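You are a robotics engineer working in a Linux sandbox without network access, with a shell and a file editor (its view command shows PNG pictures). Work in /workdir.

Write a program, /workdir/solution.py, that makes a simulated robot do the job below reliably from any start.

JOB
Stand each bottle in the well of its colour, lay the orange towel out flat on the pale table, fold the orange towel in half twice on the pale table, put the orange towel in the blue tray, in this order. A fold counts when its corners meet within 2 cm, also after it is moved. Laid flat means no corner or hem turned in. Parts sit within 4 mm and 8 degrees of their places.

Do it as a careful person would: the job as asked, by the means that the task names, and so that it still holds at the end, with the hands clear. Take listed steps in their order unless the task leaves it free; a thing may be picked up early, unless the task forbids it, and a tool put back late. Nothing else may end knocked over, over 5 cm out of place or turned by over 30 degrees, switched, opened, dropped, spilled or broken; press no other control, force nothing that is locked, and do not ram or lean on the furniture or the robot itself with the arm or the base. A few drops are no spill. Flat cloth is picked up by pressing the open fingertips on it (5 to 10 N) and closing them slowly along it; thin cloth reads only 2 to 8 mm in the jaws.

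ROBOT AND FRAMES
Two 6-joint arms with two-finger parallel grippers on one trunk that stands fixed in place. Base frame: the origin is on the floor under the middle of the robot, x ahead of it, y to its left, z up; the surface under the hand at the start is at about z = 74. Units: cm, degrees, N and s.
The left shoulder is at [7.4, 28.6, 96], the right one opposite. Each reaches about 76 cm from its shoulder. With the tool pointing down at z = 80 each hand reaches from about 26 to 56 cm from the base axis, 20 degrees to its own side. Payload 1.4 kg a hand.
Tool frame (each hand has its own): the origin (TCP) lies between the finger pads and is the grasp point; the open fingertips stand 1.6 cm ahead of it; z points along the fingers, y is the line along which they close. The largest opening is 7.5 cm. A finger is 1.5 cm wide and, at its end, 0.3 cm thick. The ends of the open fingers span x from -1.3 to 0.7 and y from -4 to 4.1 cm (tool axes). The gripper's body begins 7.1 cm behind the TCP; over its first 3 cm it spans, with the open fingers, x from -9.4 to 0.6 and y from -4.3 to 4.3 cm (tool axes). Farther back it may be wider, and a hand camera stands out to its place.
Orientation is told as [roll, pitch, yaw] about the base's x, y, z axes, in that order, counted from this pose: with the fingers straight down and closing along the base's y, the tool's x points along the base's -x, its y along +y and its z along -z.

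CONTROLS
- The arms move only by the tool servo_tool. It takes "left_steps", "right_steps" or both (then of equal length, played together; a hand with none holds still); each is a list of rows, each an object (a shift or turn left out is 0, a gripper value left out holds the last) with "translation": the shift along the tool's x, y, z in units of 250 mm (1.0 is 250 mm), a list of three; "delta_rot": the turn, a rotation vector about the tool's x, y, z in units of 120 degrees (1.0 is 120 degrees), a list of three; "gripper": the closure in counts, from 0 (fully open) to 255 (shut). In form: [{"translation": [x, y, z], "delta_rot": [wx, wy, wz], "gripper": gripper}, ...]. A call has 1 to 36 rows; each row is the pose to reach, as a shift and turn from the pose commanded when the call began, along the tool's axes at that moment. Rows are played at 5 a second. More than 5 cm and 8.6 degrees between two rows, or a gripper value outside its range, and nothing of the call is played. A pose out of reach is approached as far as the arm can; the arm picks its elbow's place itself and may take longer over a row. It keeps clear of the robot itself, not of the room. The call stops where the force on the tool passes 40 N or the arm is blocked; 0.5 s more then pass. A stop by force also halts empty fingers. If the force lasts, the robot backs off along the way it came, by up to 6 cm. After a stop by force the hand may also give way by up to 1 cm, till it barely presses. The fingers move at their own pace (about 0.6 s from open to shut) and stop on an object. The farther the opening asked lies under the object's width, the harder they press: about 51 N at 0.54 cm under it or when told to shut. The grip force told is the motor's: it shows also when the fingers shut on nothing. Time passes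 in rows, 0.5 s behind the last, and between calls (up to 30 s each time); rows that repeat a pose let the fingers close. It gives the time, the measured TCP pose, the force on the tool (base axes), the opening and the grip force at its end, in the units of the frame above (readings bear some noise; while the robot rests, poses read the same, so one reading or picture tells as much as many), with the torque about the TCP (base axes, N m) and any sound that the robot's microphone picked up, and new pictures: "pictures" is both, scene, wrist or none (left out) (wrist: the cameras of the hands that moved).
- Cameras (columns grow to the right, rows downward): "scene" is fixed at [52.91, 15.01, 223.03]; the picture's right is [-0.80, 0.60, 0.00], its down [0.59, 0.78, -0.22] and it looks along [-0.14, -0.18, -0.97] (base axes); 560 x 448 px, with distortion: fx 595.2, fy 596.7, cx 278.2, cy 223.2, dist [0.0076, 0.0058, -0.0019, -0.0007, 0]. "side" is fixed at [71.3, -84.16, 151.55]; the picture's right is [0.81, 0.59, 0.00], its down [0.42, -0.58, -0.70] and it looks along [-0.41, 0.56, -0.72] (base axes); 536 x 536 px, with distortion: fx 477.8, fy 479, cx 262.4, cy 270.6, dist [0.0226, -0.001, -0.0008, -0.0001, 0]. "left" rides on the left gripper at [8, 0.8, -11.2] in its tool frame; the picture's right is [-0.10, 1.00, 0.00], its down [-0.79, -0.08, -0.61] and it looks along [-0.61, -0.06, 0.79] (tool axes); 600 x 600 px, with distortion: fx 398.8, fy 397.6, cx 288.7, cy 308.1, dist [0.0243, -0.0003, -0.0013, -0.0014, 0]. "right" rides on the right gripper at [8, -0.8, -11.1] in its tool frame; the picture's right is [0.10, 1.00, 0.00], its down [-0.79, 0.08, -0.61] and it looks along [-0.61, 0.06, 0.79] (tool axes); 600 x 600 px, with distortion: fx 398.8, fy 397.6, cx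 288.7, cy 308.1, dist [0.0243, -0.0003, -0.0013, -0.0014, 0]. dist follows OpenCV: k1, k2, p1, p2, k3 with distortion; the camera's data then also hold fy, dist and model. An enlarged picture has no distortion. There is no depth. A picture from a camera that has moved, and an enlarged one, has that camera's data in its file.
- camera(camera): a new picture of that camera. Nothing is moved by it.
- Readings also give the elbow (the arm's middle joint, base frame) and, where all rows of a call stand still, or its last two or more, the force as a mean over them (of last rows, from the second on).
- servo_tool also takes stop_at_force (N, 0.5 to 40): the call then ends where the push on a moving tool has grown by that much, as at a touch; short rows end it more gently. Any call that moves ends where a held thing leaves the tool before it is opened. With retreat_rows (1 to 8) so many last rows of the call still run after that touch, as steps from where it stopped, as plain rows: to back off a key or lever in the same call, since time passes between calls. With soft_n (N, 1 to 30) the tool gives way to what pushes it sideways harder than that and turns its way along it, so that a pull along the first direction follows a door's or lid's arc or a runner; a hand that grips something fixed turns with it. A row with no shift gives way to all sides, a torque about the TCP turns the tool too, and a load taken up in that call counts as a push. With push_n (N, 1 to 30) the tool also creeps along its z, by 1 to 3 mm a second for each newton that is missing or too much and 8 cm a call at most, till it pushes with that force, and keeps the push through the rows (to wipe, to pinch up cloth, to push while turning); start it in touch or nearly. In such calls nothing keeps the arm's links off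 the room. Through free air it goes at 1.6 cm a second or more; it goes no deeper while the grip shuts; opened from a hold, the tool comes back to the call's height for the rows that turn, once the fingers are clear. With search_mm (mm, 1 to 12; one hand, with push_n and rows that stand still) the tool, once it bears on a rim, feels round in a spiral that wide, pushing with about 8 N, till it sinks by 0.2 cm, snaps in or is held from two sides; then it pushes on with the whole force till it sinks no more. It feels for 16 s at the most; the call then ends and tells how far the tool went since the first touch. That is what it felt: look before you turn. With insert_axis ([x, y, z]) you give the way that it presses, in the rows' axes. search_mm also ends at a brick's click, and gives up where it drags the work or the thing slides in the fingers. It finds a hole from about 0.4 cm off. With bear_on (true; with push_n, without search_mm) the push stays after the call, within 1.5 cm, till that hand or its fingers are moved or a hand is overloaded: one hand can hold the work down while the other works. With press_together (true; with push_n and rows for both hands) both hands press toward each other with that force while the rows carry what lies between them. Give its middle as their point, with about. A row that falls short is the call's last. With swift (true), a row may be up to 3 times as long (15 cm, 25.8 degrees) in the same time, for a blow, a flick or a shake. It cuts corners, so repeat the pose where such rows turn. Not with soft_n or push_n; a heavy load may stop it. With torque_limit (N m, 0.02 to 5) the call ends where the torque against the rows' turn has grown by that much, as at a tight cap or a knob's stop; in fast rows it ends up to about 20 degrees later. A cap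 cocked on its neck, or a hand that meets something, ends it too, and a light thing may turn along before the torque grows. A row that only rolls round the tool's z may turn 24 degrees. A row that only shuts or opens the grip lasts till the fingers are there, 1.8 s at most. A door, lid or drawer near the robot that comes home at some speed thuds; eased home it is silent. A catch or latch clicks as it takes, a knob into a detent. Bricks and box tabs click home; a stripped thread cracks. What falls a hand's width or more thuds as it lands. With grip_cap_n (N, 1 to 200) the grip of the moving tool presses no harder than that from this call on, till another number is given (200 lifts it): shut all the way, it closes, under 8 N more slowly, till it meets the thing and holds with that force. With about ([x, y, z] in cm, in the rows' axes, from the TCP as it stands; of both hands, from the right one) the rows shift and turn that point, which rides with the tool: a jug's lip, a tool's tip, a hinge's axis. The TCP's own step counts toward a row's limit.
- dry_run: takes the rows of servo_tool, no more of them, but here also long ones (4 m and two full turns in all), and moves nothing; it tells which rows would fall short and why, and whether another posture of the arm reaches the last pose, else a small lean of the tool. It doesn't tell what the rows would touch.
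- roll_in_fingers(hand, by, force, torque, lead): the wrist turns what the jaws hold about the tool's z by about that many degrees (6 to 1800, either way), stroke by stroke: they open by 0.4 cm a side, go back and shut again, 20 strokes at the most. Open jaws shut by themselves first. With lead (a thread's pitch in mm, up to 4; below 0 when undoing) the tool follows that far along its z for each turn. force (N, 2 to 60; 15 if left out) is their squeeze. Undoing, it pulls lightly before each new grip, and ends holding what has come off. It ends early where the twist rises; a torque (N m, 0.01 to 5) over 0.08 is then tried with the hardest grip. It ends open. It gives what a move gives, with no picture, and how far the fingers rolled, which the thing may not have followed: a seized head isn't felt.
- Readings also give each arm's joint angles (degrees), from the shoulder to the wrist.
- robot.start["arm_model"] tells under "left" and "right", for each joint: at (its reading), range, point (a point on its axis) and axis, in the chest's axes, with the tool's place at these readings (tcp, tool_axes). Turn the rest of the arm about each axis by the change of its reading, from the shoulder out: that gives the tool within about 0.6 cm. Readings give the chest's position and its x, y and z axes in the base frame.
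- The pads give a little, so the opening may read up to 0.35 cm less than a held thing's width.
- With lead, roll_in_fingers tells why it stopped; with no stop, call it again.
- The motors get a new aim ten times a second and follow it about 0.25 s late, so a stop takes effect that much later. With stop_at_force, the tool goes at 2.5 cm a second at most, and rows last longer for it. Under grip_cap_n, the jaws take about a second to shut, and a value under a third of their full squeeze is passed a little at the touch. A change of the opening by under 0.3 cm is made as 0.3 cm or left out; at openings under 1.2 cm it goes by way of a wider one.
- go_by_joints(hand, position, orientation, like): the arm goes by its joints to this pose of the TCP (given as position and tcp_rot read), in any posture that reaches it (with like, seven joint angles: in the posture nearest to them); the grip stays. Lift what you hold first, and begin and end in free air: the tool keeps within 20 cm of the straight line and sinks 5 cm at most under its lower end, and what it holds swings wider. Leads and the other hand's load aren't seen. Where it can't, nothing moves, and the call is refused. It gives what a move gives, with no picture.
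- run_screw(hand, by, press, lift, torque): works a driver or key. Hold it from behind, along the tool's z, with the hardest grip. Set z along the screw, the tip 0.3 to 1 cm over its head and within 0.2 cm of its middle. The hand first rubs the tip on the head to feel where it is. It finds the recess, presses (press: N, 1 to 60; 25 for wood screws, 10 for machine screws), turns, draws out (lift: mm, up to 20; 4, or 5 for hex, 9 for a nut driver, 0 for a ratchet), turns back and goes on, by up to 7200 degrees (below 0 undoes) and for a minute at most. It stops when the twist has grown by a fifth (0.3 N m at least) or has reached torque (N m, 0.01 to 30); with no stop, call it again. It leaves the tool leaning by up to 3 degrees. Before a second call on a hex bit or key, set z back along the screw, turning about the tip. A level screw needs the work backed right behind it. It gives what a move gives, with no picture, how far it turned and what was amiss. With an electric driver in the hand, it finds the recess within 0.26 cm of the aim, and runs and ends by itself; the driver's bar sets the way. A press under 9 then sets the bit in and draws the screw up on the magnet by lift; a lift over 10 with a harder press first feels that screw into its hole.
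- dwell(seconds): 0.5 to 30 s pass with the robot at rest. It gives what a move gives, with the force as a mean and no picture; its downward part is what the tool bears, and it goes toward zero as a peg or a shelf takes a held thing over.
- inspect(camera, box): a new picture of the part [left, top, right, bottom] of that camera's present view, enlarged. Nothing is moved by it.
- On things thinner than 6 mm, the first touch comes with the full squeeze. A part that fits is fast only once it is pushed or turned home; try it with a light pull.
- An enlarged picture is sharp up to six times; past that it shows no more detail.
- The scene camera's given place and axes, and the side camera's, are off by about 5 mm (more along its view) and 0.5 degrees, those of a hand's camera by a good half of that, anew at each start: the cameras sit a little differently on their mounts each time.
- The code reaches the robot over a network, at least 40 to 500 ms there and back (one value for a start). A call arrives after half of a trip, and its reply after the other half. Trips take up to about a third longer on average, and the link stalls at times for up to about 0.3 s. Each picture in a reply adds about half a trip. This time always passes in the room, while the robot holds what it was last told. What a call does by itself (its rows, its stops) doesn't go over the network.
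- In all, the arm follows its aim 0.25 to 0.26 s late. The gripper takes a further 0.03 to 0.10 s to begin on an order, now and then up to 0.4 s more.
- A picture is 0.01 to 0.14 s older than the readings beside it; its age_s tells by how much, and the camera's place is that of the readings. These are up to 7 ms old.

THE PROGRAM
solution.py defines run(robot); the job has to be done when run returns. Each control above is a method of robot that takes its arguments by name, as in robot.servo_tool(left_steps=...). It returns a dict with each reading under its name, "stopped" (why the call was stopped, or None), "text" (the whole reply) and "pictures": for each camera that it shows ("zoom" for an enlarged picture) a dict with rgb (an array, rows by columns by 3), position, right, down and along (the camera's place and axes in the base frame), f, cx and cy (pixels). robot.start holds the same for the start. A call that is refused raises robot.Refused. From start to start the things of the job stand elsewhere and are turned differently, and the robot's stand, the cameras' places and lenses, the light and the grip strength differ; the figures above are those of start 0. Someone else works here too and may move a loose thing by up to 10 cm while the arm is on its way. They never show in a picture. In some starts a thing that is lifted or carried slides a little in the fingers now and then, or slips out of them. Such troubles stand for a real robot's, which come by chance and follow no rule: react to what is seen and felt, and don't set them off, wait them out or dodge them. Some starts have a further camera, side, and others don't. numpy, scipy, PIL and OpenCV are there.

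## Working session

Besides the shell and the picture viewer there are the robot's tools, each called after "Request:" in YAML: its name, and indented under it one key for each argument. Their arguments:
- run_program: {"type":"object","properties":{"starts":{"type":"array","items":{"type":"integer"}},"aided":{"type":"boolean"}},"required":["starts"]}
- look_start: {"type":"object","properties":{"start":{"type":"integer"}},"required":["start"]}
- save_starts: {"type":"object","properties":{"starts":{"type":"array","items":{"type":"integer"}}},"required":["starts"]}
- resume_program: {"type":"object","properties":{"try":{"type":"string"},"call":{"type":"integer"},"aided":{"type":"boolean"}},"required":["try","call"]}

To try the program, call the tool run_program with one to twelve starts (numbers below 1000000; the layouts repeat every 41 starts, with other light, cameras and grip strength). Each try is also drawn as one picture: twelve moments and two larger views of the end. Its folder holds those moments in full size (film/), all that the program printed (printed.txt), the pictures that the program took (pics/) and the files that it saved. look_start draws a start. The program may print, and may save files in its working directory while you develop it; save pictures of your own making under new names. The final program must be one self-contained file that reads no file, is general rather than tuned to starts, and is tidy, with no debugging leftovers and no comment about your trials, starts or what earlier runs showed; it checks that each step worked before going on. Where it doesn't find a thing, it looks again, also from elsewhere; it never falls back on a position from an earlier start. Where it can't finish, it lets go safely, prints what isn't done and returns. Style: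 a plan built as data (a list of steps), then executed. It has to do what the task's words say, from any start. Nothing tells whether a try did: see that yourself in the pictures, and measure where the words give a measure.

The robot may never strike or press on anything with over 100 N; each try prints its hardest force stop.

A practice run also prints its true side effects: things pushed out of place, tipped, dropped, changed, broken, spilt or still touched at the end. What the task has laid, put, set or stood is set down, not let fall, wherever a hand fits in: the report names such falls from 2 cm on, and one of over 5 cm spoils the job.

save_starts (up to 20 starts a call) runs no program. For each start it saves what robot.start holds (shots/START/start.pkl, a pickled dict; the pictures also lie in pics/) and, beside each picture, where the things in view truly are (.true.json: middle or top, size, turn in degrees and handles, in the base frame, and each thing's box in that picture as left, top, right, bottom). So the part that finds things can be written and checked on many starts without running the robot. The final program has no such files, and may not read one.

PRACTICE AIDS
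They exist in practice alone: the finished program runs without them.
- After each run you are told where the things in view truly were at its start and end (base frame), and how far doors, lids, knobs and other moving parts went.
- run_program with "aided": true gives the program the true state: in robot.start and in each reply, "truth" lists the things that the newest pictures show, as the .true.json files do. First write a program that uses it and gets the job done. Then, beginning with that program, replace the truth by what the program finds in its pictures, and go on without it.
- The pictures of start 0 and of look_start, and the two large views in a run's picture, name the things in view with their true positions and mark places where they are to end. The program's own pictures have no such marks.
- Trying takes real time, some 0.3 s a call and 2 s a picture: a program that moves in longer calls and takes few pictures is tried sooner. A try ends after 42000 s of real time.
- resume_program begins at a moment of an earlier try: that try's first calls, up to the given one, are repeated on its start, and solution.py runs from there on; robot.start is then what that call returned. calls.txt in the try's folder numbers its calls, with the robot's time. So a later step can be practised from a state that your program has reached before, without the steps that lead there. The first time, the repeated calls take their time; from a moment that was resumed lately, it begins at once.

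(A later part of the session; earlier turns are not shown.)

```bash
cd /workdir; sed -n 1,400p src/p8_towel.py
```

```text
# ---------------------------------------------------------------- laying the towel flat

WORK_AREA = Grid((17, -62), (70, 16), 4)
HIGH_REACH = 73.8
TRAY_RIM = np.vstack(np.linspace(*(np.roll(rectangle(*TRAY_SIZE[:2]), k, 0) for k in (0, 1)), 16)[1:-1])


def see_tray(rig, view):
    return find_tray(view, behind_arms(rig, view.table_points()))


def survey_towel(rig, room):
    """With the arms out of the way, find the tray and the towel's outline, and check the bottles."""
    raise_hands(rig, room.obstacles())
    clear_view(rig, np.vstack([*WORK_AREA.points(), placed(room.holder.pose, WELLS + 5 * UP)]),
               room.obstacles())
    whole, hidden = rig.look(TABLE.corners()), partial(behind_arms, rig)
    if not all(shows_seated(whole, room, colour) or hidden(room.over_well(colour, 4).p)
               for colour in filter(room.seated, COLOURS)):
        dbg("RESURVEY")  #dbg
        room.bottles = {}
        survey_bench(rig, room)
    with contextlib.suppress(Trouble):
        room.tray = first_found(partial(see_tray, rig), [whole], views_from_elsewhere(rig, room))
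    rough = first_found(partial(find_towel, hidden=hidden), [whole], views_from_elsewhere(rig, room))
    view = view_of(rig, room, np.vstack([rough.points[::8] + way for way in circle(3, count=8)]))
    room.towel = find_towel(view, hidden, room.layers * LAYER)
    room.top = find_top(view, room.towel, room.layers * LAYER)
    if room.under is not None:
        measure_fold(room)
    dbg_towel(room)  #dbg


def plan_lane(obstacles):
    """The room beside the flat towel where it fits best, and the frame of its near edge there."""
    x, y, facing = combinations((23, 25, 27), np.arange(-24, 3, 0.5), range(-16, 17, 4))
    x += abs(facing) / 5
    hems = at_height(combinations(np.linspace(-3, 48, 35), TOWEL_WIDTH * np.r_[-0.5, 0.5]).T, 0)
    points = at_height(np.c_[x, y], BOARD_Z)[:, None] + hems @ turn_by(-facing[:, None] * UP)
    gap = np.min([box_distance(box, at_height(points, box.pose.p[2])).min(1) for box in obstacles], 0)
    beyond = norm(points[:, -1] - at_height(shoulder("left"), BOARD_Z)) + 2.3 - HIGH_REACH
    best = np.argmin(np.maximum(6 - gap, 0) ** 2 + 99 * (gap < -0.4) + ((x - 23) / 2) ** 2
                     + ((y + 5) / 8) ** 2 + (facing / 8) ** 2 + np.maximum(beyond, 0) ** 2 / 1.2)
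    return gap[best], frame([x[best], y[best], TABLE_Z], facing[best])


def plan_tray_way(room, goal):
    """The cost and the frames that take the tray to a goal, round the towel and over little new ground."""
    share = np.linspace(0, 1, 13)
    bow_x, bow_y, lag = combinations(range(-15, 16, 3), range(-15, 16, 3), (-1, 0, 1))
    bulge, (first, last) = share * (1 - share), (bearing(pose.R[:, 0]) for pose in (room.tray, goal))
    ways = Pose(room.tray.p + np.outer(share, goal.p - room.tray.p)
                + 4 * bulge[:, None] * at_height(np.c_[bow_x, bow_y], 0)[:, None],
                turn_by((first + (last - first) * (share + np.outer(lag, bulge)))[..., None] * UP))
    rims = ways.p[..., None, :] + TRAY_RIM @ np.swapaxes(ways.R, -1, -2)
    sheet, obstacles = fit_sheet(room.towel), room.obstacles(but=["tray"])
    if room.in_tray() < 0.4:
        obstacles.append(slab(sheet.pose, np.r_[sheet.sides[[1, 0]], 3]))
    gap = np.min([box_distance(box, at_height(rims, box.pose.p[2])).min(-1) for box in obstacles], 0)
    nearest, rightmost = np.moveaxis(rims.min(2), -1, 0)[:2]
    cost = (2 * np.maximum(2.5 - gap, 0) ** 2 + np.maximum(14 - nearest, 0) ** 2 / 2
            + np.maximum(rightmost[0, [0, -1]].min() - rightmost, 0) ** 2 / 6).max(1)
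    cost += (bow_x ** 2 + bow_y ** 2) / 300 + lag ** 2 / 4
    k = cost.argmin(); dbg("tray way", cost[k], bow_x[k], bow_y[k], lag[k], "gap", gap[k].min(), "near", nearest[k].min(), "right", rightmost[k].min() - rightmost[0, [0, -1]].min())  #dbg
    return cost.min(), chosen(ways, cost.argmin())


def move_tray(rig, room, goal):
    """Grip a long wall of the tray, and slide the tray to its goal, or as far as the wrist can turn."""
    hand, tray, obstacles = "right", room.tray, room.obstacles(but=["tray"])
    frames = plan_tray_way(room, goal)[1]
    along, side, yaw, lean = combinations(range(-10, 11, 5), (1, -1), (0, 180), range(-24, 25, 8))
    grips = tip_pose(at_height(np.c_[along, side * (TRAY_SIZE[1] / 2 - 0.15)], 1.7), attitude(yaw, lean))
    ways = joined(frames, chosen(grips, np.s_[:, None]))
    cloth = norm((ways.p[:, :1] - room.towel.points)[..., :2]).min(1)
    cost = np.maximum.accumulate(sum(awkwardness(rig, hand, poses, obstacles, 5.0)
                                     for poses in (ways, aloft(ways))), 1)
    cost += ((lean / 15) ** 2 + (along / 10) ** 2 + np.maximum(5 - cloth, 0) ** 2)[:, None]
    cost += np.r_[[np.inf] * 5, np.arange(14, 7, -1), 0]
    best, last = np.unravel_index(cost.argmin(), cost.shape)
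    dbg("tray grip", cost.min(), along[best], side[best], yaw[best], lean[best], float(last))  #dbg
    if np.isinf(cost.min()):
        raise Trouble("the tray's wall is out of reach")
    start, *way = (chosen(ways, (best, k)) for k in range(last + 1))
    hover(rig, {hand: start}, room.obstacles(), 5.0)
    with contextlib.suppress(Trouble):
        room.tray = see_tray(rig, rig.look(TABLE.corners()))
    if not tray_is_at(room, tray, 2):
        raise Trouble("the tray is not where it was")
    room.tray_home = room.tray_home or tray
    rig.go(hand, start, stop_at_force=15)
    rig.set_jaws([hand], 0.0, rest=2)
    dbg("tray held", rig.arms[hand].opening, rig.arms[hand].pose.p - start.p)  #dbg
    stopped = pursue(rig, {hand: [shifted(pose, 0.2 * UP) for pose in way]}, speed=9, loaded=True)
    room.tray = tray if stopped else chosen(frames, last)
    rig.set_jaws([hand], 3.4, rest=1, loaded=True)
    rig.move({hand: [shifted(rig.arms[hand].aim, 4 * UP)]})
    survey_towel(rig, room)
    dbg("tray moved", stopped, room.tray.p - goal.p, bearing(room.tray.R[:, 0]) - bearing(goal.R[:, 0]))  #dbg


def tray_is_at(room, place, tolerance):
    return norm(placed(room.tray, TRAY) - placed(place, TRAY)).max() < tolerance


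def tray_aside(room, by):
    """The tray's frame if it stands so much to the right of where it was found."""
    home = room.tray_home or room.tray
    return shifted(home, -by * home.R[:, 1])


def spare_room(room, tray):
    """The room beside the flat towel if the tray stands there."""
    return plan_lane(room.obstacles(but=["tray"]) + [slab(tray, TRAY_SIZE, 0.5)])[0]


def has_room(room):
    return spare_room(room, room.tray) > 3.6


def make_room(rig, room):
    """Move the tray as far aside from its own place as the towel needs, over bare table only."""
    need = next((by for by in (0, 3, 4.5, 6, 7.5, 9) if spare_room(room, tray_aside(room, by)) > 4.3), 10)
    beyond = np.arange(3.0, need + 3.5)
    rows = placed(tray_aside(room, TRAY_SIZE[1] / 2), at_height(combinations(-beyond, range(-17, 18))[::-1].T, 0))
    view = view_of(rig, room, rows)
    free = wooden(view) | coloured(view, "pale blue")
    taken = (sample(free, view.pixel(rows)) < 0.5) & view.shows(rows, 2) & ~behind_arms(rig, rows)
    dbg("make room", need, taken.reshape(len(beyond), -1).mean(1))  #dbg
    by = np.min(beyond[taken.reshape(len(beyond), -1).mean(1) > 0.15] - 1.5, initial=need)
    move_tray(rig, room, tray_aside(room, by))


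def confirm_towel(rig, room, hand, point):
    """Make sure, by the camera of a hovering hand, that the towel still lies as it did at this point."""
    view, loop = rig.hand_view(hand), room.towel.points
    inward = unit(np.cross(UP, np.roll(loop, -8, 0) - np.roll(loop, 8, 0)))
    near = norm((loop - point)[:, :2]) < 9
    bare = wooden(view) & (tint(view)[..., 0] < 0.24)
    cloth = coloured(view, "orange", 1.1) & (view.rgb[..., 0] > 110)
    for depth, wrong in ((2.5, bare), (-2.5, cloth)):
        probes = np.array([at_height(loop + depth * inward, z)[near] for z in (TABLE_Z, point[2])])
        seen = view.shows(probes).all(0)
        dbg("confirm", hand, depth, seen.sum(), np.sum(sample(wrong, view.pixel(probes)).min(0) > 0.5))  #dbg
        if np.sum(sample(wrong, view.pixel(probes)).min(0) > 0.5) > 0.3 * seen.sum() + 3:
            raise Trouble("the towel is not where it was")


def take_corners(rig, room, corners, pinches, then, freedom):
    """Pinch up all layers at two corners of the towel; gives the hands' poses, and the points that they pinned.

    After a miss, the jaws are tilted otherwise, and in the end less is asked of their reading.
    """
    tilt, thickness = (0, 3, 6, -3)[room.misses % 4], min(0.3 * (room.layers - 1), 0.6) / (1 + room.misses // 2)
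    pinches = {hand: pinch._replace(tilt=pinch.tilt + tilt) for hand, pinch in pinches.items()}
    cost, poses = plan_pinches(rig, pinches, room.obstacles(), freedom, then, play=3.3 * freedom)
    dbg("take corners", cost, {h: (yaw_of(p.R).round(), p.R[:, 2]) for h, p in poses.items()})  #dbg
    room.misses += 1
    if np.isinf(cost):
        raise Trouble("the towel's corners are out of reach")
    hover(rig, poses, room.obstacles(), pinches["left"].opening)
    for hand, corner in zip(HANDS, corners):
        confirm_towel(rig, room, hand, at_height(corner, pinches[hand].anchor[2] + 0.8))
    pinned = pinch_cloth(rig, pinches, poses, room.obstacles(), EMPTY_JAWS + thickness)
    room.misses = 0
    dbg_hold(rig)  #dbg
    return poses, pinned


def corner_pairs(outline):
    """Pairs of a left and a right corner, the likeliest ends of a near, short edge first."""
    pairs = []
    for left, right in itertools.permutations(find_corners(outline), 2):
        line, apart = edge_between(left.point, right.point), norm(left.point - right.point)
        facing = abs(bearing(line.R[:, 0]))
        if facing < 100 and 9 < apart < 36:
            cloth = local(line, outline.points)[:, 0]
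            doubt = (np.sqrt(min(left.flaw, 16)) + np.sqrt(min(right.flaw, 16))
                     + max(facing - 30, 0) / 10 + line.p[0] / 4 + min(-cloth.min(), cloth.max()) / 3
                     + abs(apart - TOWEL_WIDTH) / (4 if apart < TOWEL_WIDTH else 2))
            pairs.append((doubt, left, right))
    return [pair[1:] for pair in sorted(pairs, key=itemgetter(0))]


def open_edge(outline):
    """The left and right end of a short edge that lies open toward the robot, if there is one."""
    if area_within(outline.points) < 0.5 * TOWEL_LENGTH * TOWEL_WIDTH:
        return None
    for left, right in corner_pairs(outline):
        facing = bearing(left.point - right.point) - 90
        if (abs(norm(left.point - right.point) - TOWEL_WIDTH + 0.8) < 1.8 and abs(facing) < 45
                and all(corner.flaw < 6 and abs(wrapped(bearing(corner.inward) - facing + 45 * side)) < 20
                        for corner, side in ((left, 1), (right, -1)))):
            return left.point, right.point
    return None


def tip_pinches(room, tip):
    """Pinches at a tip of the towel, and beside it in case it lies against something.

    With both fingertips on a folded towel, a pinch takes the top layer alone and so undoes the folds.
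    """
    outline, depth, jaws = (room.top, 7.0, (5.4, 3.0)) if room.layers > 1 else (room.towel, 4.3, (6.2, 8.0))
    depth, height = depth + 0.5 * (room.misses % 3), 0.8 + room.layers * LAYER
    for steps in (0, 10, -10, 20, -20):
        loop = np.roll(outline.points, -norm(outline.points - tip).argmin() - steps, 0)
        inward = unit(np.cross(UP, loop[10] - loop[-10]))
        yield Pinch(loop[0] + depth * inward + height * UP, bearing(inward), *jaws)


def take_tip(rig, room, lane, hands, tips):
    """Pinch up the first of these tips that is in reach; gives the hand and its yaw to the cloth."""
    for tip, hand in itertools.product(tips, hands):
        later = Pose(placed(lane, [15, 12 * HANDS[hand], 10]), lane.R @ turn("z", -18 * HANDS[hand]))
        for pinch in tip_pinches(room, tip):
            then = {hand: joined(later, inverted(frame(pinch.anchor, pinch.inward)))}
            # Only one way round leaves the wrist the turn that it needs to hang the towel up.
            cost, poses = plan_pinches(rig, {hand: pinch}, room.obstacles(), 12, then, [90 * HANDS[hand]])
            dbg("tip", hand, pinch.anchor, round(pinch.inward), cost)  #dbg
            if np.isfinite(cost):
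                if opposite(hand) not in holding(rig):
                    make_way(rig, opposite(hand), room.obstacles())
                hover(rig, poses, room.obstacles(), pinch.opening)
                room.misses += 1
                pinch_cloth(rig, {hand: pinch}, poses, room.obstacles())
                room.tries["unfolding"] += int(room.gap < np.inf)
                room.misses, room.layers, room.laid, room.gap = 0, 1, None, np.inf
                return hand, yaw_to_cloth(pinch, poses[hand])
    raise Trouble("no tip of the towel is in reach")


def tips_near(outline, spot, spread):
    """The outline's tips, those first that are likeliest the corner which is looked for at a spot."""
    return [corner.point for corner in sorted(find_corners(outline), key=lambda corner: (
        norm(corner.point - spot) / spread + np.sqrt(min(corner.flaw, 25))))]


# The yaw of a hand to cloth that it caught from below, and that so leaves it on its camera's side.
CAUGHT = 180
HANG_HEIGHT = 67.0
# How long the towel hangs from a hand that holds it doubled, near a corner, and right at one.
HALF_DIAGONAL, ROUGH_DIAGONAL, TRUE_DIAGONAL = 37.0, 43.5, 47.5
# The places (back, down) from which a hand comes to catch the hanging towel's end.
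CATCHING = [(9, 2.5), (6, 2.5), (3, 2.5), (-0.3, 2.5), (-0.3, 0)]


def hang(rig, room, lane, hand, yaw):
    """Let the towel hang from one hand alone, high over the lane."""
    other = opposite(hand)
    if rig.arms[other].opening < 3:
        rig.set_jaws([other], FULL_OPENING, rest=2)
    raise_hands(rig, room.obstacles(), [other])
    make_way(rig, other, room.obstacles() + [hanging_room(rig, hand)])
    over = partial(station, {hand: yaw}, Pose(lane.p * [1, 0.55, 1], lane.R), 15)
    halfway = (rig.arms[hand].tip[2] - TABLE_Z + HANG_HEIGHT) / 2
    carry(rig, [over(halfway, 0, -110, 60, 45), over(HANG_HEIGHT, 0, -180, 40, 90)], room.obstacles(), speed=18)


def hanging_room(rig, hand):
    return Box(frame(rig.arms[hand].tip - 28 * UP, 0), 16 * UP, 9.0)


def level_poses(rig, hand, point, obstacles, places, lean, roll, dislike):
    """Nearly level poses that face a point from these places (back, down).

    dislike gives the cost of the bearing that they face.
    """
    yaw, more, twist = combinations(range(-140, 141, 10), (-20, -13, -6, 0, 6), (-30, -15, 0, 15, 30))
    R = attitude(yaw, lean + more) @ turn_by(np.outer(roll + twist, UP))
    poses = [Pose(point - back * heading(yaw) - down * UP, R) for back, down in places]
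    motion = norm(inverse(hand, poses[0]) - inverse(hand, rig.arms[hand].aim))
    obstacles, other = obstacles + [PLATE_BERTH, ball(shoulder(hand), 8.5)], rig.arms[opposite(hand)].aim
    cost = dislike(yaw) + (more / 12) ** 2 + (twist / 25) ** 2 + (motion / 150) ** 2 + np.max(
        [awkwardness(rig, hand, pose, obstacles, FULL_OPENING, other) for pose in poses], axis=0)
    k = cost.argmin(); dbg("level pose", hand, point, yaw[k], lean + more[k], roll + twist[k], cost[k])  #dbg
    if np.isinf(cost.min()):
        raise Trouble("the hanging towel's end is out of reach")
    return [chosen(pose, cost.argmin()) for pose in poses]


def find_lowest(rig, room, hand):
    """The lowest point of the hanging towel, as a hand's camera sees it from two sides at its level."""
    top, obstacles = rig.arms[opposite(hand)].tip, room.obstacles()
    lowest, sights, barred = top - 49 * UP, [], []

    def tried_already(yaw):
        return sum((np.maximum(45 - abs(wrapped(yaw - bearing(way))), 0) / 12) ** 2
                   for way in barred + [ray for _, ray in sights[-1:]])

    for _ in range(6):
        pose, = level_poses(rig, hand, lowest, obstacles, [(15, -4)], 72, 0, tried_already)
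        try:
            approach(rig, {hand: pose}, obstacles + [hanging_room(rig, opposite(hand))],
                     opening=FULL_OPENING, rest=1)
        except Trouble:
            dbg("BARRED", sys.exc_info()[1])  #dbg
            barred.append(pose.R[:, 2])
            continue
        sight = sight_lowest(rig.hand_view(hand))
        if not sight:
            lowest = top + 0.75 * (lowest - top)
        elif abs(sight[1][2]) > 0.22:
            lowest = lowest + 0.7 * (crossing([sight], lowest)[0] - lowest)
        else:
            sights = sights[-1:] + [sight]
            lowest, miss = crossing(sights, lowest)
            dbg("lowest", lowest - top, miss, sight[1]); dbg("     ", *_true_towel())  #dbg
            if sights[0][1] @ sight[1] < 0.95 and miss < 1.3 and norm((lowest - top)[:2]) < 16:
                return lowest
        lowest = top + np.clip(lowest - top, [-10, -10, -55], [10, 10, -22])
    raise Trouble("the hanging towel's end cannot be made out")


def catch_lowest(rig, room, hand):
    """Take the lowest point of the hanging towel, which is always a corner.

    The hand comes from its own side, so that the towel does not wind round its arm later, and
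    with its camera up, so that its slanting fingers reach no cloth higher up.
    """
    top, obstacles = rig.arms[opposite(hand)].tip, room.obstacles()
    for attempt in range(3):
        goal = find_lowest(rig, room, hand) + (1.9 + 0.7 * attempt) * UP
        start, *way = level_poses(rig, hand, goal, obstacles, CATCHING, 80, 180,
                                  lambda yaw: heading(yaw) @ (goal - top) / 4 + 3 * (HANDS[hand] * yaw > -45))
        approach(rig, {hand: start}, obstacles + [hanging_room(rig, opposite(hand))])
        rig.go(hand, *way, speed=14)
        if PICS: rig.hand_view(hand)  #dbg
        rig.set_jaws([hand], 0.0)
        for _ in range(3):
            rig.call("dwell", seconds=0.8)
            if rig.arms[hand].opening < 1:
                break
        if PICS: rig.hand_view(hand); dbg("caught", hand_span(rig), rig.arms[hand].opening, *_true_towel())  #dbg
        if hand in holding(rig):
            return
        rig.go(hand, start, opening=FULL_OPENING)
    raise Trouble(f"the {hand} hand missed the hanging towel's end")


def tip_over(rig, room, lane, yaws, high):
    """Turn the towel that hangs from the high hand end over end, with the other hand at its foot."""
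    length = 0.92 * hand_span(rig)
    span = max(0.54 * length, 19)
    top, drop = HANG_HEIGHT - 5, np.sqrt(max(length ** 2 - span ** 2, 0))
    first, last = (station(yaws, shifted(lane, HANDS[hand] * (6 - span / 2) * lane.R[:, 1]), 15,
                           paired(hand, top, top - drop), span, paired(hand, -140, -60), 60,
                           paired(hand, 70, 30)) for hand in (high, opposite(high)))
    level = station(yaws, lane, 13, top - drop / 2, max(length, span), -90, 60, 30)
    if PICS: carry(rig, [first, level], room.obstacles(), speed=18); dbg_side(rig, 32)  #dbg
    if PICS: return carry(rig, [last], room.obstacles(), speed=18)  #dbg
    carry(rig, [first, level, last], room.obstacles(), speed=18)


# Speed, rest and places (ahead, height) that lay a hanging towel away from the robot. Its free end
# has to touch down slowly and at a flat angle, or the hem gets tucked under.
LAYING_AWAY = [(12, 4, [(1.5, 45.5)]), (6, 0, [(3, 44.5), (18, 37.5)]), (15, 0, [(26, 28), (33, 17), (37, 5)])]


def take_next_tip(rig, room, lane, hands, spot):
    """Let the first of these hands go, and pinch up the tip of the towel that lies near a spot."""
    let_go(rig, {hands[0]: lane.R[:, 0]}, room.obstacles())
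    clear_view(rig, spot + circle(12), room.obstacles(), hands)
    room.towel = room.top = find_towel(rig.look_around(spot, 26), partial(behind_arms, rig))
    dbg_side(rig)  #dbg
    tips = [tip for tip in tips_near(room.towel, spot, 2.5) if norm(tip - spot) < 15]
    return take_tip(rig, room, lane, hands, tips[:2])


def trail_corner(rig, room, lane, hand):
    """Trail a caught corner out and pinch it from the table, so that the towel hangs open from it."""
    hang(rig, room, lane, hand, CAUGHT)
    carry(rig, [station({hand: CAUGHT}, lane, ahead, height, 12, -150, 60, lean) for ahead, height, lean
                in ((9, 42, 45), (8, 19, 40), (19, 12, 35), (30, 3, 25))], room.obstacles(), speed=17)
    spot = at_height(rig.arms[hand].tip, TABLE_Z) + 2 * lane.R[:, 0]
    return take_next_tip(rig, room, lane, [hand, opposite(hand)], spot)


def exchange_corner(rig, room, lane, yaws, hand):
    """Lay a hand's end of the diagonal away, and take the corner beside the other end; gives its yaw."""
    pair = partial(paired, hand)
    for speed, rest, places in LAYING_AWAY:
        carry(rig, [station(yaws, lane, pair(ahead, 9), pair(height + 1, 9), 24, pair(-130, -50), 60, pair(45, 0))
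                    for ahead, height in places], room.obstacles(), speed=speed, rest=rest)
    return take_next_tip(rig, room, lane, [hand], placed(lane, [8, 12 * HANDS[hand], 0]))[1]


def stretch(rig, room, lane, yaws):
    """Lift the towel and draw it taut between the hands; gives the span for that."""
    over, slack = partial(station, yaws, lane, 12), max(0.85 * hand_span(rig), 17)
    carry(rig, [over(24, slack, -SPLAY, 60), over(42, slack, -10, 60)], room.obstacles())
    carry(rig, [over(42, 52, -35, 60)], room.obstacles(), stop_at_force=7)
    dbg("span", slack, hand_span(rig) - 0.7)  #dbg
    dbg_side(rig, 32)  #dbg
    return hand_span(rig) - 0.7


def take_short_edge(rig, room, lane):
    """Go from corner to corner of the crumpled towel, up to a short edge; gives the yaws and span.

    The hand that came second leads the next time, since its side of the towel hangs out best.
```

```bash
cd /workdir; sed -n 401,750p src/p8_towel.py
```

```text
    """
    spot = placed(lane, [5, 12 * HANDS[room.lead], 0])
    tips, folded = tips_near(room.towel, spot, 9) + list(room.towel.points[::30]), room.layers > 1
    if folded:
        tips = tips_near(room.top, placed(fit_sheet(room.towel).pose, [11, 14, 0]), 9) + list(room.top.points[::30])
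    high, yaw = take_tip(rig, room, lane, [room.lead, opposite(room.lead)], tips)
    for _ in range(5):
        low = room.lead = opposite(high)
        dbg_cap()  #dbg
        yaws = {high: yaw, low: CAUGHT}
        hang(rig, room, lane, high, yaw)
        catch_lowest(rig, room, low)
        length = hand_span(rig)
        dbg("LENGTH", length)  #dbg
        tip_over(rig, room, lane, yaws, high)
        if length < ROUGH_DIAGONAL:
            room.layers = 2 if folded and length < HALF_DIAGONAL else 1
            high, yaw = trail_corner(rig, room, lane, low)
            continue
        yaws[low] = exchange_corner(rig, room, lane, yaws, low)
        span = stretch(rig, room, lane, yaws)
        if 20.5 < span < 31.5:
            return yaws, span
        if length < TRUE_DIAGONAL:
            high, yaw = low, yaws[low]
    raise Trouble("no short edge of the towel came to hand")


def shake_out(rig, room, lane, yaws, span):
    """Lay the hanging towel away from the robot, so that its free end lies open."""
    for speed, rest, places in LAYING_AWAY:
        carry(rig, [station(yaws, lane, *place, span, 0, 60) for place in places], room.obstacles(),
              speed=speed, rest=rest)
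    let_go(rig, dict.fromkeys(yaws, -lane.R[:, 0]), room.obstacles())


def hand_span(rig):
    return norm(rig.arms["left"].tip - rig.arms["right"].tip)


def lift_edge(rig, room, lane, corners):
    """Lift the towel by the corners of its near edge; gives the hands' yaws, and their span when taut."""
    line, pinches, then = edge_between(*corners), {}, {}
    for (hand, side), corner in zip(HANDS.items(), corners):
        anchor = corner + line.R @ [3.5, -2.7 * side, LAYER]
        pinches[hand] = Pinch(anchor, bearing(line.R[:, 0]) - side * SPLAY, 5.8, 1.5)
        end = Pose(placed(lane, local(line, anchor) + 3 * UP), lane.R)
        then[hand] = joined(end, inverted(Pose(anchor, line.R)))
    poses, _ = take_corners(rig, room, corners, pinches, then, 6)
    yaws = {hand: yaw_to_cloth(pinches[hand], poses[hand]) for hand in HANDS}
    span = TOWEL_WIDTH + 0.8 - norm(corners[0] - corners[1]) + hand_span(rig)
    carry(rig, [station(yaws, line, 4, 9, span, -SPLAY, 30), station(yaws, line, 8, 28, span, -SPLAY / 2, 45)],
          room.obstacles(), speed=16)
    return yaws, span


def draw_out(rig, room, lane, yaws, span):
    """Set the hanging towel's free end down far away, and draw the rest back to the robot."""
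    over, obstacles = partial(station, yaws, lane), room.obstacles()
    reach = next(ahead for ahead in np.arange(52, 0, -0.5) if all(
        norm((placed(lane, [ahead, side * span / 2, 0]) - shoulder(hand))[:2]) < HIGH_REACH
        for hand, side in HANDS.items()))
    carry(rig, [over(26, 47, span, 0, 60), over(reach, 45.5, span, 0, 60)], obstacles, speed=16, rest=4)
    carry(rig, [over(reach - back, height, span, 0, 60) for back, height in ((0, 43.3), (3, 41.3), (7, 38.5))],
          obstacles, speed=6)
    carry(rig, [over(reach - 19, 27, span, -10, 45), over(max(reach - 30, 14), 16, span, -20, 30),
                over(9.3, 7, span, -SPLAY, 20), over(3.4, 1.6, span, -SPLAY, 15)],
          obstacles + [PLATE_BERTH._replace(rounding=3.8)], speed=11)
    dbg_hold(rig)  #dbg
    let_go(rig, {hand: -lane.R @ heading(-side * SPLAY) for hand, side in HANDS.items()},
           obstacles, (0.7, 1.8))


def flatten_towel(rig, room):
    """Hanging free opens one end of the towel, so it is laid out one way and then the other."""
    lane, edge = plan_lane(room.obstacles())[1], room.layers == 1 and open_edge(room.towel)
    room.tries["edge"] += 1
    if edge and room.tries["edge"] == 2:
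        slide_towel(rig, room, edge_between(*edge), 6, [(5, 11), (5, 9)])
        return
    if edge and room.tries["edge"] < 5:
        yaws, span = lift_edge(rig, room, lane, edge)
        lay_out = draw_out if room.laid is shake_out else shake_out
    else:
        yaws, span = take_short_edge(rig, room, lane)
        lay_out = shake_out
    room.laid, room.tries["edge"] = lay_out, 0
    lay_out(rig, room, lane, yaws, span)
    dbg("LAID", lay_out.__name__)  #dbg
    survey_towel(rig, room)


def lies_flat(room):
    sharp = [corner for corner in find_corners(room.towel) if corner.flaw < 8]
    return (len(sharp) == 4 and has_size(room, WHOLE_WIDTH, WHOLE_LENGTH, 1.5)
            and area_within(room.top.points) > 0.98 * area_within(room.towel.points))


# ---------------------------------------------------------------- folding and putting away

# Both folds go across the towel's length. A fold across the first one would leave the inner layers
# too long by the way round its crease, and so push their corners apart.
WHOLE_WIDTH, WHOLE_LENGTH = (27.8, 31.6), (43.5, 46.2)
HALF_LENGTH, QUARTER_LENGTH = (20.0, 23.8), (8.8, 13.4)
# Carrying bows the folded towel, and rounds off its ends.
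STRIP_WIDTH, STRIP_RAGGEDNESS = (25.8, 31.6), 3.2
FOLD_TOLERANCE = 2.0

# A fold lifts so many layers, with pinches (depth, opening, tilt) that are set in from the sides.
# The hands rise to the places (ahead, height) of lift, then follow arc to where the far edge is,
# and end short of it and to its left. They draw the edge between them taut by so much.
# A pinch that is thicker than the layers has rolled them up, and they unroll by a multiple of that:
# forward or back, as the hand leans.
Fold = namedtuple("Fold", "layers pinch inset lift arc short aside taut unroll")
FIRST_FOLD = Fold(1, (4.2, 6.2, 3.0), 2.7, [(0, 9), (-3.5, 21.5)],
                  [(-18, 16), (-9, 13.5), (-3, 6.5)], (0.65, 0.7), 0.0, 0.5, (0, 0))
SECOND_FOLD = Fold(2, (4.4, 6.7, 8.0), 2.7, [(1.5, 5), (4, 7)],
                   [(-6.5, 8), (-3.5, 6.5), (-1.5, 4.3)], (0.0, 0.3), 0.0, 0.3, (-1, 2.5))
END_PINCH = (5.6, 7.4, 15)
# How far the pinches at the ends may push the lowest layer's left and right corner inward.
END_PUSH = np.array([[0, 1.2], [0, 0.8]])
SHARES = np.linspace(0, 1, 7)


def plan_slide(rig, obstacles, frames, twist, spots):
    """The cost and the hands' ways for sliding the towel through frames by two spots on it."""
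    yaw, lean, later = combinations(range(-180, 180, 15), *[range(-36, 37, 12)] * 2)[..., None]
    R = attitude(yaw + SHARES * twist, lean + SHARES * (later - lean))
    ways = {hand: tip_pose(frames.p + frames.R @ spot, R) for hand, spot in zip(HANDS, spots)}
    return best_pair(ways, {
        hand: (np.hypot(lean, later)[:, 0] / 30) ** 2
        + awkwardness(rig, hand, way, obstacles, 6.0).max(1)
        + awkwardness(rig, hand, aloft(chosen(way, np.s_[:, 0])), obstacles, 6.0)
        for hand, way in ways.items()})


def slide_towel(rig, room, now, place, holds):
    """Press open fingers on the towel at one of these holds (ahead, aside), and slide it into the lane.

    If need be, it is turned only a part of the way.
    """
    obstacles, plans, height = room.obstacles(), [], max(room.layers, 2) * LAYER
    lane = plan_lane(obstacles)[1]
    path = np.outer(np.minimum(2 * SHARES, 1), placed(lane, [place, 0, 0]) - now.p)
    for part, (ahead, aside) in itertools.product((1, 0.5), holds):
        twist = part * wrapped(bearing(lane.R[:, 0]) - bearing(now.R[:, 0]))
        frames = Pose(now.p + path, turn("z", SHARES * twist) @ now.R)
        plans.append(plan_slide(rig, obstacles, frames, twist, [[ahead, aside, height], [ahead, -aside, height]]))
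        dbg("slide", ahead, aside, twist, plans[-1][0], {h: (yaw_of(w.R)[[0, -1]], w.R[[0, -1], 2, 0]) for h, w in plans[-1][1].items()})  #dbg
        if plans[-1][0] < 4:
            break
    cost, ways = min(plans, key=itemgetter(0))
    if np.isinf(cost):
        raise Trouble("the towel cannot be slid from where it lies")
    hover(rig, {hand: chosen(way, 0) for hand, way in ways.items()}, obstacles, 6.0)
    rig.travel({hand: [chosen(way, 0)] for hand, way in ways.items()}, speed=8, loaded=True)
    rig.travel({hand: [chosen(way, k) for k in (0, 0, 0, *range(len(way.p)))]
                for hand, way in ways.items()}, speed=5, push_n=2)
    rig.move({hand: [shifted(arm.aim, 2.5 * UP)] for hand, arm in rig.arms.items()})
    survey_towel(rig, room)


def edge_pinches(fold, corners):
    """The pinches at the towel's near corners, and the motion that takes each to the fold's end."""
    near, (depth, opening, tilt), pinches, then = edge_between(*corners[:2]), fold.pinch, {}, {}
    for (hand, side), corner in zip(HANDS.items(), corners):
        anchor = corner + near.R @ [depth, -side * fold.inset, fold.layers * LAYER]
        pinches[hand] = Pinch(anchor, bearing(near.R[:, 0]), opening, tilt)
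        end = Pose(anchor + near.R @ [8 + 13 / fold.layers, 0, 2], near.R @ turn("y", -10 - 10 * side))
        then[hand] = joined(end, inverted(Pose(anchor, near.R)))
    return pinches, then


def taut_line(rig, poses, pinned, taut):
    """The line between two pinches, and a maker of stations at places (ahead, rise) over any line.

    The hands turn about the line between them only, or the cloth would go slack and ruck up.
    """
    held = edge_between(*(arm.tip for arm in rig.arms.values()))
    span = norm((pinned["left"] - pinned["right"])[:2]) + taut
    return held, lambda line, places: [
        ({hand: Pose(placed(line, [ahead, side * span / 2, rise]), line.R @ held.R.T @ poses[hand].R)
          for hand, side in HANDS.items()}, 5) for ahead, rise in places]


def fold_over(rig, room, fold):
    """Lay the towel's near edge on its far one."""
    sheet, obstacles, height = fit_sheet(room.towel), room.obstacles(), fold.layers * LAYER
    near, (pinches, then) = edge_between(*sheet.corners[:2]), edge_pinches(fold, sheet.corners)
    poses, pinned = take_corners(rig, room, sheet.corners, pinches, then, 1.5)
    dbg("layers", [a.opening for a in rig.arms.values()], [(pinned[h] - c) @ near.R for h, c in zip(HANDS, sheet.corners)])  #dbg
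    shorts = fold.short + fold.unroll * np.clip([arm.opening - LAYER for arm in rig.arms.values()], -0.2, 0.35)
    held, arc = taut_line(rig, poses, pinned, fold.taut)
    carry(rig, arc(held, fold.lift), obstacles, 0.03, speed=12)
    view = rig.look(placed(near, rectangle(30, 38) + [26 / fold.layers, 0, 0]))
    far = find_far_edge(find_towel(view, partial(behind_arms, rig), height), near, sheet.sides[2] + 0.3)
    dbg("far edge", far.p, local(edge_between(*sheet.corners[[3, 2]]), far.p), bearing(far.R[:, 0]) - bearing(sheet.corners[3] - sheet.corners[2]) + 90)  #dbg
    dbg_side(rig, 18)  #dbg
    end = edge_between(*(
        placed(far, (pinned[hand] - corner) @ near.R * [-1, 1, 0] + [-short, side * sheet.sides[0] / 2 + fold.aside, 0])
        for (hand, side), corner, short in zip(HANDS.items(), sheet.corners, shorts)))
    carry(rig, arc(end, fold.arc), obstacles, 0.03, speed=10)
    carry(rig, arc(end, [(0, 0.8 + 2 * height)]), obstacles, 0.03, speed=5)
    dbg_hold(rig, True)  #dbg
    room.layers = 2 * fold.layers
    room.under = placed(far, np.outer([1, -1], [0, sheet.sides[2] / 2 + 0.15, 0]))
    let_go(rig, dict.fromkeys(HANDS, far.R[:, 0]), obstacles, (2.2, 3.3))
    survey_towel(rig, room)


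def measure_fold(room):
    """Tell from a fresh fold's top layer, and from the far corners that it covered, how well they meet."""
    pose = fit_sheet(room.towel).pose
    top, widest = corner_reach(room.top.points, pose), corner_reach(room.towel.points, pose, 2.6)
    under, room.under = np.minimum(corner_reach(room.under, pose), widest), None
    covered = room.stack[:room.layers // 2]
    room.stack = np.r_[covered - covered.max(0), [(top - under)[:2] - [-0.2, 0.15]]]
    room.gap = norm(room.stack[:, None] - room.stack).max()
    dbg("MEASURED", room.layers // 2, *(room.stack[1:] - room.stack[0]).reshape(-1, 2), room.gap)  #dbg


def corners_meet(room):
    """Whether the last fold measured well, with a margin for carrying, and no layer has slid out since.

    Each time that the towel had to be unfolded again, a little more is let pass.
    """
    pose, limit = fit_sheet(room.towel).pose, FOLD_TOLERANCE + 0.1 * (room.tries["unfolding"] - 2)
    bared = norm(corner_reach(room.towel.points, pose, 2.6) - corner_reach(room.top.points, pose))
    return (room.gap < limit and bared.max() < limit + 0.4
            and norm(room.stack[1] - room.stack[0] + END_PUSH).max() < limit)


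def lies_in_reach(rig, room, fold):
    """Whether the towel lies well for a fold; with each attempt, less is asked."""
    pinches, then = edge_pinches(fold, fit_sheet(room.towel).corners)
    room.tries[fold.layers] += 1
    dbg("in reach", fold.layers, plan_pinches(rig, pinches, room.obstacles(), 1.5, then, play=5)[0])  #dbg
    return plan_pinches(rig, pinches, room.obstacles(), 1.5, then, play=5)[0] < 12 * room.tries[fold.layers]


def fold_towel(fold, rig, room):
    """Fold the towel, or first slide it to where the hands have the room for that."""
    if lies_in_reach(rig, room, fold):
        fold_over(rig, room, fold)
    else:
        slide_towel(rig, room, fit_sheet(room.towel).pose, 23, [(ahead / fold.layers, 10) for ahead in (10, 7, 4)])


def has_size(room, across, ahead, ragged=2.4):
    """Whether the towel is a neat rectangle whose sides are within these bounds."""
    sheet = fit_sheet(room.towel)
    least, most = np.transpose(2 * [across, ahead])
    return sheet.ragged < ragged and np.all((least < sheet.sides) & (sheet.sides < most))


def is_halved(room):
    return has_size(room, WHOLE_WIDTH, HALF_LENGTH) and corners_meet(room)


def is_quartered(room):
    """Whether the towel is folded twice, and does not lie over the tray's rim."""
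    return (any(has_size(room, *sides, STRIP_RAGGEDNESS)
                for sides in itertools.permutations([STRIP_WIDTH, QUARTER_LENGTH]))
            and corners_meet(room) and not 0.1 < room.in_tray() < 0.97)


def is_stowed(room):
    return room.in_tray() > 0.5 and is_quartered(room)


def before_towel(room, nearer, aside):
    """The tray's frame if it stands alongside the folded towel, between that and the robot."""
    near = edge_between(*fit_sheet(room.towel).corners[:2])
    return frame(placed(near, [-nearer, aside, 0]), bearing(near.R[:, 0]) - 90)


def over_tray(tray):
    """The line in the tray on which the towel is laid: toward the far wall, well off the robot's plate."""
    return Pose(placed(tray, [0, 2.8, 0]), tray.R @ turn("z", 90))


def end_pinches(room, tray):
    """The folded towel's ends, the pinches there, and the motion that takes each into the tray."""
    sheet, (depth, *jaws) = fit_sheet(room.towel), END_PINCH
    ends = [edge_between(*sheet.corners[pair]) for pair in ([3, 0], [1, 2])]
    pinches = {hand: Pinch(placed(end, [depth, 0, 3.3 * LAYER]), bearing(end.R[:, 0]), *jaws)
               for hand, end in zip(HANDS, ends)}
    then = joined(shifted(over_tray(tray), 4 * UP), inverted(sheet.pose))
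    return ends, pinches, dict.fromkeys(HANDS, then)


def cost_of_putting(rig, room, tray, margin):
    """How awkward it is to take the folded towel's ends if the tray stands there, give or take a margin."""
    _, pinches, then = end_pinches(room, tray)
    obstacles = room.obstacles(but=["tray"]) + [slab(tray, TRAY_SIZE + [2 * margin, 2 * margin, 0], 0.5, 0.8)]
    return plan_pinches(rig, pinches, obstacles, 2, then, play=6.6)[0]


def tray_is_near(rig, room):
    return (is_quartered(room) and tray_is_at(room, before_towel(room, 16, -2), 9)
            and cost_of_putting(rig, room, room.tray, 0) < 14 * (1 + room.tries["ends"]))


def fetch_tray(rig, room):
    """Bring the tray to where both hands reach it, or first slide the towel to where that can be done."""
    goals = [before_towel(room, *place) for place in ((15, -2), (17.5, -2), (15.5, -6))]
    costs = [plan_tray_way(room, goal)[0] + cost_of_putting(rig, room, goal, 0.8) for goal in goals]
    room.tries["ends"] += 1
    dbg("fetch", np.array(costs))  #dbg
    if min(costs) < 14 * room.tries["ends"]:
        move_tray(rig, room, goals[np.argmin(costs)])
    elif not has_room(room):
        make_room(rig, room)
    else:
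        slide_towel(rig, room, fit_sheet(room.towel).pose, 25 + 2 * (room.tries["ends"] % 3), [(0, 11), (-2, 9)])


def left_lying(view, end, side):
    """Whether a layer still lies on the table under a lifted end of the folded towel."""
    probes = placed(end, at_height(combinations(np.linspace(1.2, 2.4, 7), side * np.linspace(0.3, 3.3, 16)).T, 0.5))
    dbg("left lying", side, np.mean(sample(coloured(view, "orange", 1.1), view.pixel(probes))))  #dbg
    return np.mean(sample(coloured(view, "orange", 1.1), view.pixel(probes))) > 0.3


def put_in_tray(rig, room):
    """Carry the folded towel by all the layers of both ends; those of a loose end would slide apart."""
    (ends, pinches, then), misses = end_pinches(room, room.tray), room.misses
    poses, pinned = take_corners(rig, room, [end.p for end in ends], pinches, then, 2)
    dbg("layers", [a.opening for a in rig.arms.values()], [a.tip - pinned[h] for h, a in rig.arms.items()])  #dbg
    held, arc = taut_line(rig, poses, pinned, 0.6)
    obstacles = room.obstacles(but=["tray"]) + tray_walls(room.tray)
    line, missed = over_tray(room.tray), False
    if misses < 3:
        missed = any(left_lying(rig.hand_view(hand), end, side) for (hand, side), end in zip(HANDS.items(), ends))
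    if missed:
        line, room.misses = held, misses + 1
        print("A layer of the towel was left lying; putting the others back.")
    else:
        carry(rig, arc(held, [(-1, 9), (-5, 10)]) + arc(line, [(2.5, 10)]), obstacles, 0.3, speed=9)
        dbg_hold(rig, True)  #dbg
        carry(rig, arc(line, [(1.2, 6)]), obstacles, 0.3, speed=6)
    carry(rig, arc(line, [(0.3, 3.2), (0, 2.6)]), obstacles, 0.3, speed=6)
    dbg_side(rig, 18)  #dbg
    let_go(rig, {hand: side * line.R[:, 1] for hand, side in HANDS.items()}, obstacles)
    survey_towel(rig, room)
    dbg("IN TRAY", room.in_tray(), local(room.tray, room.towel.points).min(0), local(room.tray, room.towel.points).max(0))  #dbg
```

```bash
cd /workdir; cat > /tmp/e1.py <<'EOF'
import sys; sys.path.insert(0,'/workdir/dev')
from ed import *
sub('p9_job','''# builds on, and after are steps that go before it but that it can do without. No attempt begins
# later than until (seconds).
Step = namedtuple("Step", "name act done recover attempts needs after until", defaults=[None, (), np.inf])
''','''# builds on, and after are steps that go before it but that it can do without. futile tells when
# further attempts are of no use.
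Step = namedtuple("Step", "name act done recover attempts needs after futile",
                  defaults=[None, (), lambda room: False])
FLATTENING_TIME = 2700
''')
sub('p9_job','''                   recover_bottles, 30, bench)''','''                   recover_bottles, 30, bench, futile=rest_is_lost)''')
sub('p9_job','''found, [bottles, roomy], until=2700)''','''found, [bottles, roomy], lambda room: rig.time > FLATTENING_TIME)''')
sub('p9_job','''or rig.time > step.until''','''or step.futile(room)''')
sub('p5_bottles','''        if room.held or len(room.bottles) == len(COLOURS):
            break

''','''        if room.held or len(room.bottles) == len(COLOURS):
            break
    for colour in COLOURS:
        room.unseen[colour] = 0 if room.held or colour in room.bottles else room.unseen[colour] + 1

''')
sub('p5_bottles','''def seat_next_bottle(rig, room):''','''def rest_is_lost(room):
    """Whether each bottle that is not yet in its well has been searched for in vain, time after time."""
    return all(room.seated(colour) or room.unseen[colour] > 4 for colour in COLOURS)


def seat_next_bottle(rig, room):''')
sub('p4_see','''        self.bottles, self.tries, self.missed, self.calibrated = {}, Counter(), Counter(), False
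''','''        self.bottles, self.calibrated = {}, False
        self.tries, self.missed, self.unseen = Counter(), Counter(), Counter()
''')
EOF
python3 /tmp/e1.py; grep -n "STEP\|TROUBLE" runs/091_start105/log.txt | sed -n 1,60p | cut -c1-150; cat dev/build.py; cat dev/lint.py
```

```text
1:[0 0s] STEP calibrate the arms and the cameras 1
21:[21 30s] STEP find the bottles' holder 1
37:[25 35s] STEP stand each bottle in its well 1
59:[42 65s] STEP stand each bottle in its well 2
80:[58 92s] STEP stand each bottle in its well 3
88:[63 101s] TROUBLE stopped in row 3 (left hand): the held thing left the tool; the commanded pose is now the measured one 
101:[68 104s] STEP stand each bottle in its well 4
128:[88 145s] TROUBLE stopped in row 4 (left hand): the held thing left the tool; the commanded pose is now the measured one 
141:[93 150s] STEP stand each bottle in its well 5
152:[101 175s] TROUBLE stopped in row 18 (left hand): the held thing left the tool; the commanded pose is now the measured one 
169:[117 205s] STEP stand each bottle in its well 6
200:[141 262s] TROUBLE stopped in row 4 (right hand): the held thing left the tool; the commanded pose is now the measured one 
218:[158 296s] STEP stand each bottle in its well 7
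278:[206 382s] STEP stand each bottle in its well 8
316:[236 442s] STEP stand each bottle in its well 9
328:[247 465s] TROUBLE the red bottle is not in sight 
341:[263 499s] STEP stand each bottle in its well 10
354:[275 528s] TROUBLE the red bottle is not in sight 
367:[291 562s] STEP stand each bottle in its well 11
380:[303 591s] TROUBLE the red bottle is not in sight 
393:[319 625s] STEP stand each bottle in its well 12
406:[331 654s] TROUBLE the red bottle is not in sight 
419:[347 688s] STEP stand each bottle in its well 13
432:[359 716s] TROUBLE the red bottle is not in sight 
445:[375 750s] STEP stand each bottle in its well 14
458:[387 779s] TROUBLE the red bottle is not in sight 
471:[403 813s] STEP stand each bottle in its well 15
480:[410 832s] TROUBLE the red bottle is not in sight 
493:[425 864s] STEP stand each bottle in its well 16
506:[437 893s] TROUBLE the red bottle is not in sight 
519:[453 926s] STEP stand each bottle in its well 17
532:[465 955s] TROUBLE the red bottle is not in sight 
545:[481 989s] STEP stand each bottle in its well 18
558:[493 1018s] TROUBLE the red bottle is not in sight 
571:[509 1051s] STEP stand each bottle in its well 19
584:[521 1080s] TROUBLE the red bottle is not in sight 
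597:[537 1114s] STEP stand each bottle in its well 20
610:[549 1143s] TROUBLE the red bottle is not in sight 
623:[565 1177s] STEP stand each bottle in its well 21
636:[577 1206s] TROUBLE the red bottle is not in sight 
649:[593 1240s] STEP stand each bottle in its well 22
662:[605 1269s] TROUBLE the red bottle is not in sight 
675:[621 1302s] STEP stand each bottle in its well 23
688:[633 1331s] TROUBLE the red bottle is not in sight 
701:[649 1364s] STEP stand each bottle in its well 24
714:[661 1393s] TROUBLE the red bottle is not in sight 
727:[677 1426s] STEP stand each bottle in its well 25
740:[689 1456s] TROUBLE the red bottle is not in sight 
753:[705 1489s] STEP stand each bottle in its well 26
766:[717 1518s] TROUBLE the red bottle is not in sight 
779:[733 1552s] STEP stand each bottle in its well 27
792:[745 1581s] TROUBLE the red bottle is not in sight 
805:[761 1614s] STEP stand each bottle in its well 28
import sys,glob,re
src=''.join(open(f).read() for f in sorted(glob.glob('/workdir/src/p[0-9]*.py')))
if sys.argv[1:]==['final']:
    src=''.join(l for l in src.splitlines(True) if not l.rstrip().endswith('#dbg')).rstrip()+'\n'
else:
    open('/workdir/dev/sol.py','w').write(src+'\nimport sys\ndef dbg(*a):\n    if VERBOSE: print(*a)\nVERBOSE=False\ndef dbg_img(*a): pass\ndef dbg_view(*a): pass\ndef dbg_move(*a): pass\nPICS=False\n_true_towel=tuple\ndbg_lowest=dbg_cap=dbg_hold=dbg_side=dbg_towel=dbg_move\ndef truth(n): return None\ndef save_cal(r): pass\nnp.set_printoptions(precision=2,suppress=True,linewidth=200)\n')
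    src+=open('/workdir/src/dbg.py').read()
    for t in sys.argv[1:]: src+=open(f'/workdir/src/{t}.py').read()
compile(src,'solution.py','exec')
open('/workdir/solution.py','w').write(src);print(len(src.splitlines()),'lines')
import ast,collections,builtins
src=open('/workdir/solution.py').read();t=ast.parse(src)
loads=collections.Counter(n.id for n in ast.walk(t) if isinstance(n,ast.Name) and isinstance(n.ctx,ast.Load))
attrs=collections.Counter(n.attr for n in ast.walk(t) if isinstance(n,ast.Attribute) and isinstance(n.ctx,ast.Load))
defined=set(dir(builtins))
for n in ast.walk(t):
    if isinstance(n,(ast.FunctionDef,ast.ClassDef)):
        defined.add(n.name)
        if not loads[n.name] and not attrs[n.name] and not n.name.startswith('__') and n.name!='run': print('unused def',n.name)
    if isinstance(n,ast.Name) and isinstance(n.ctx,ast.Store): defined.add(n.id)
    if isinstance(n,ast.arg): defined.add(n.arg)
    if isinstance(n,ast.ExceptHandler) and n.name: defined.add(n.name)
    if isinstance(n,ast.alias):
        defined.add(n.asname or n.name)
        if not loads[n.asname or n.name]: print('unused import',n.name)
    if isinstance(n,ast.Attribute) and isinstance(n.ctx,ast.Store) and not attrs[n.attr]: print('unused attr',n.attr)
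for n in t.body:
    if isinstance(n,ast.Assign):
        for m in ast.walk(n):
            if isinstance(m,ast.Name) and isinstance(m.ctx,ast.Store) and not loads[m.id]: print('unused const',m.id)
print('undefined',set(loads)-defined)
for f in ast.walk(t):
    if isinstance(f,ast.FunctionDef):
        L={n.id for n in ast.walk(f) if isinstance(n,ast.Name) and isinstance(n.ctx,ast.Load)}
        S={n.id for n in ast.walk(f) if isinstance(n,ast.Name) and isinstance(n.ctx,ast.Store)}|{a.arg for a in f.args.args}
        u=S-L-{'_','self'}
        if u: print(f.name,'unused',u)
```

```bash
cd /workdir; grep -n "futile\|unseen\[" src/p[0-9]*.py | cut -c1-160; python3 dev/build.py final; python3 dev/lint.py; grep -n "dbg\|PICS\|truth\|open(\|traceback\|sys\." solution.py; awk 'length>120' solution.py | wc -l; awk '{ if (length>m) m=length } END {print m}' solution.py; cp -r src src_bak092; cp solution.py final_092.py
```

```text
src/p4_see.py:74:    unseen[[0, -1]] = unseen[:, [0, -1]] = True
src/p5_bottles.py:107:        room.unseen[colour] = 0 if room.held or colour in room.bottles else room.unseen[colour] + 1
src/p5_bottles.py:375:    return all(room.seated(colour) or room.unseen[colour] > 4 for colour in COLOURS)
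src/p9_job.py:5:# builds on, and after are steps that go before it but that it can do without. futile tells when
src/p9_job.py:7:Step = namedtuple("Step", "name act done recover attempts needs after futile",
src/p9_job.py:57:                   recover_bottles, 30, bench, futile=rest_is_lost)
src/p9_job.py:93:        spent = room.tries[step.name] >= step.attempts or step.futile(room)
2767 lines
undefined set()
0
120
```

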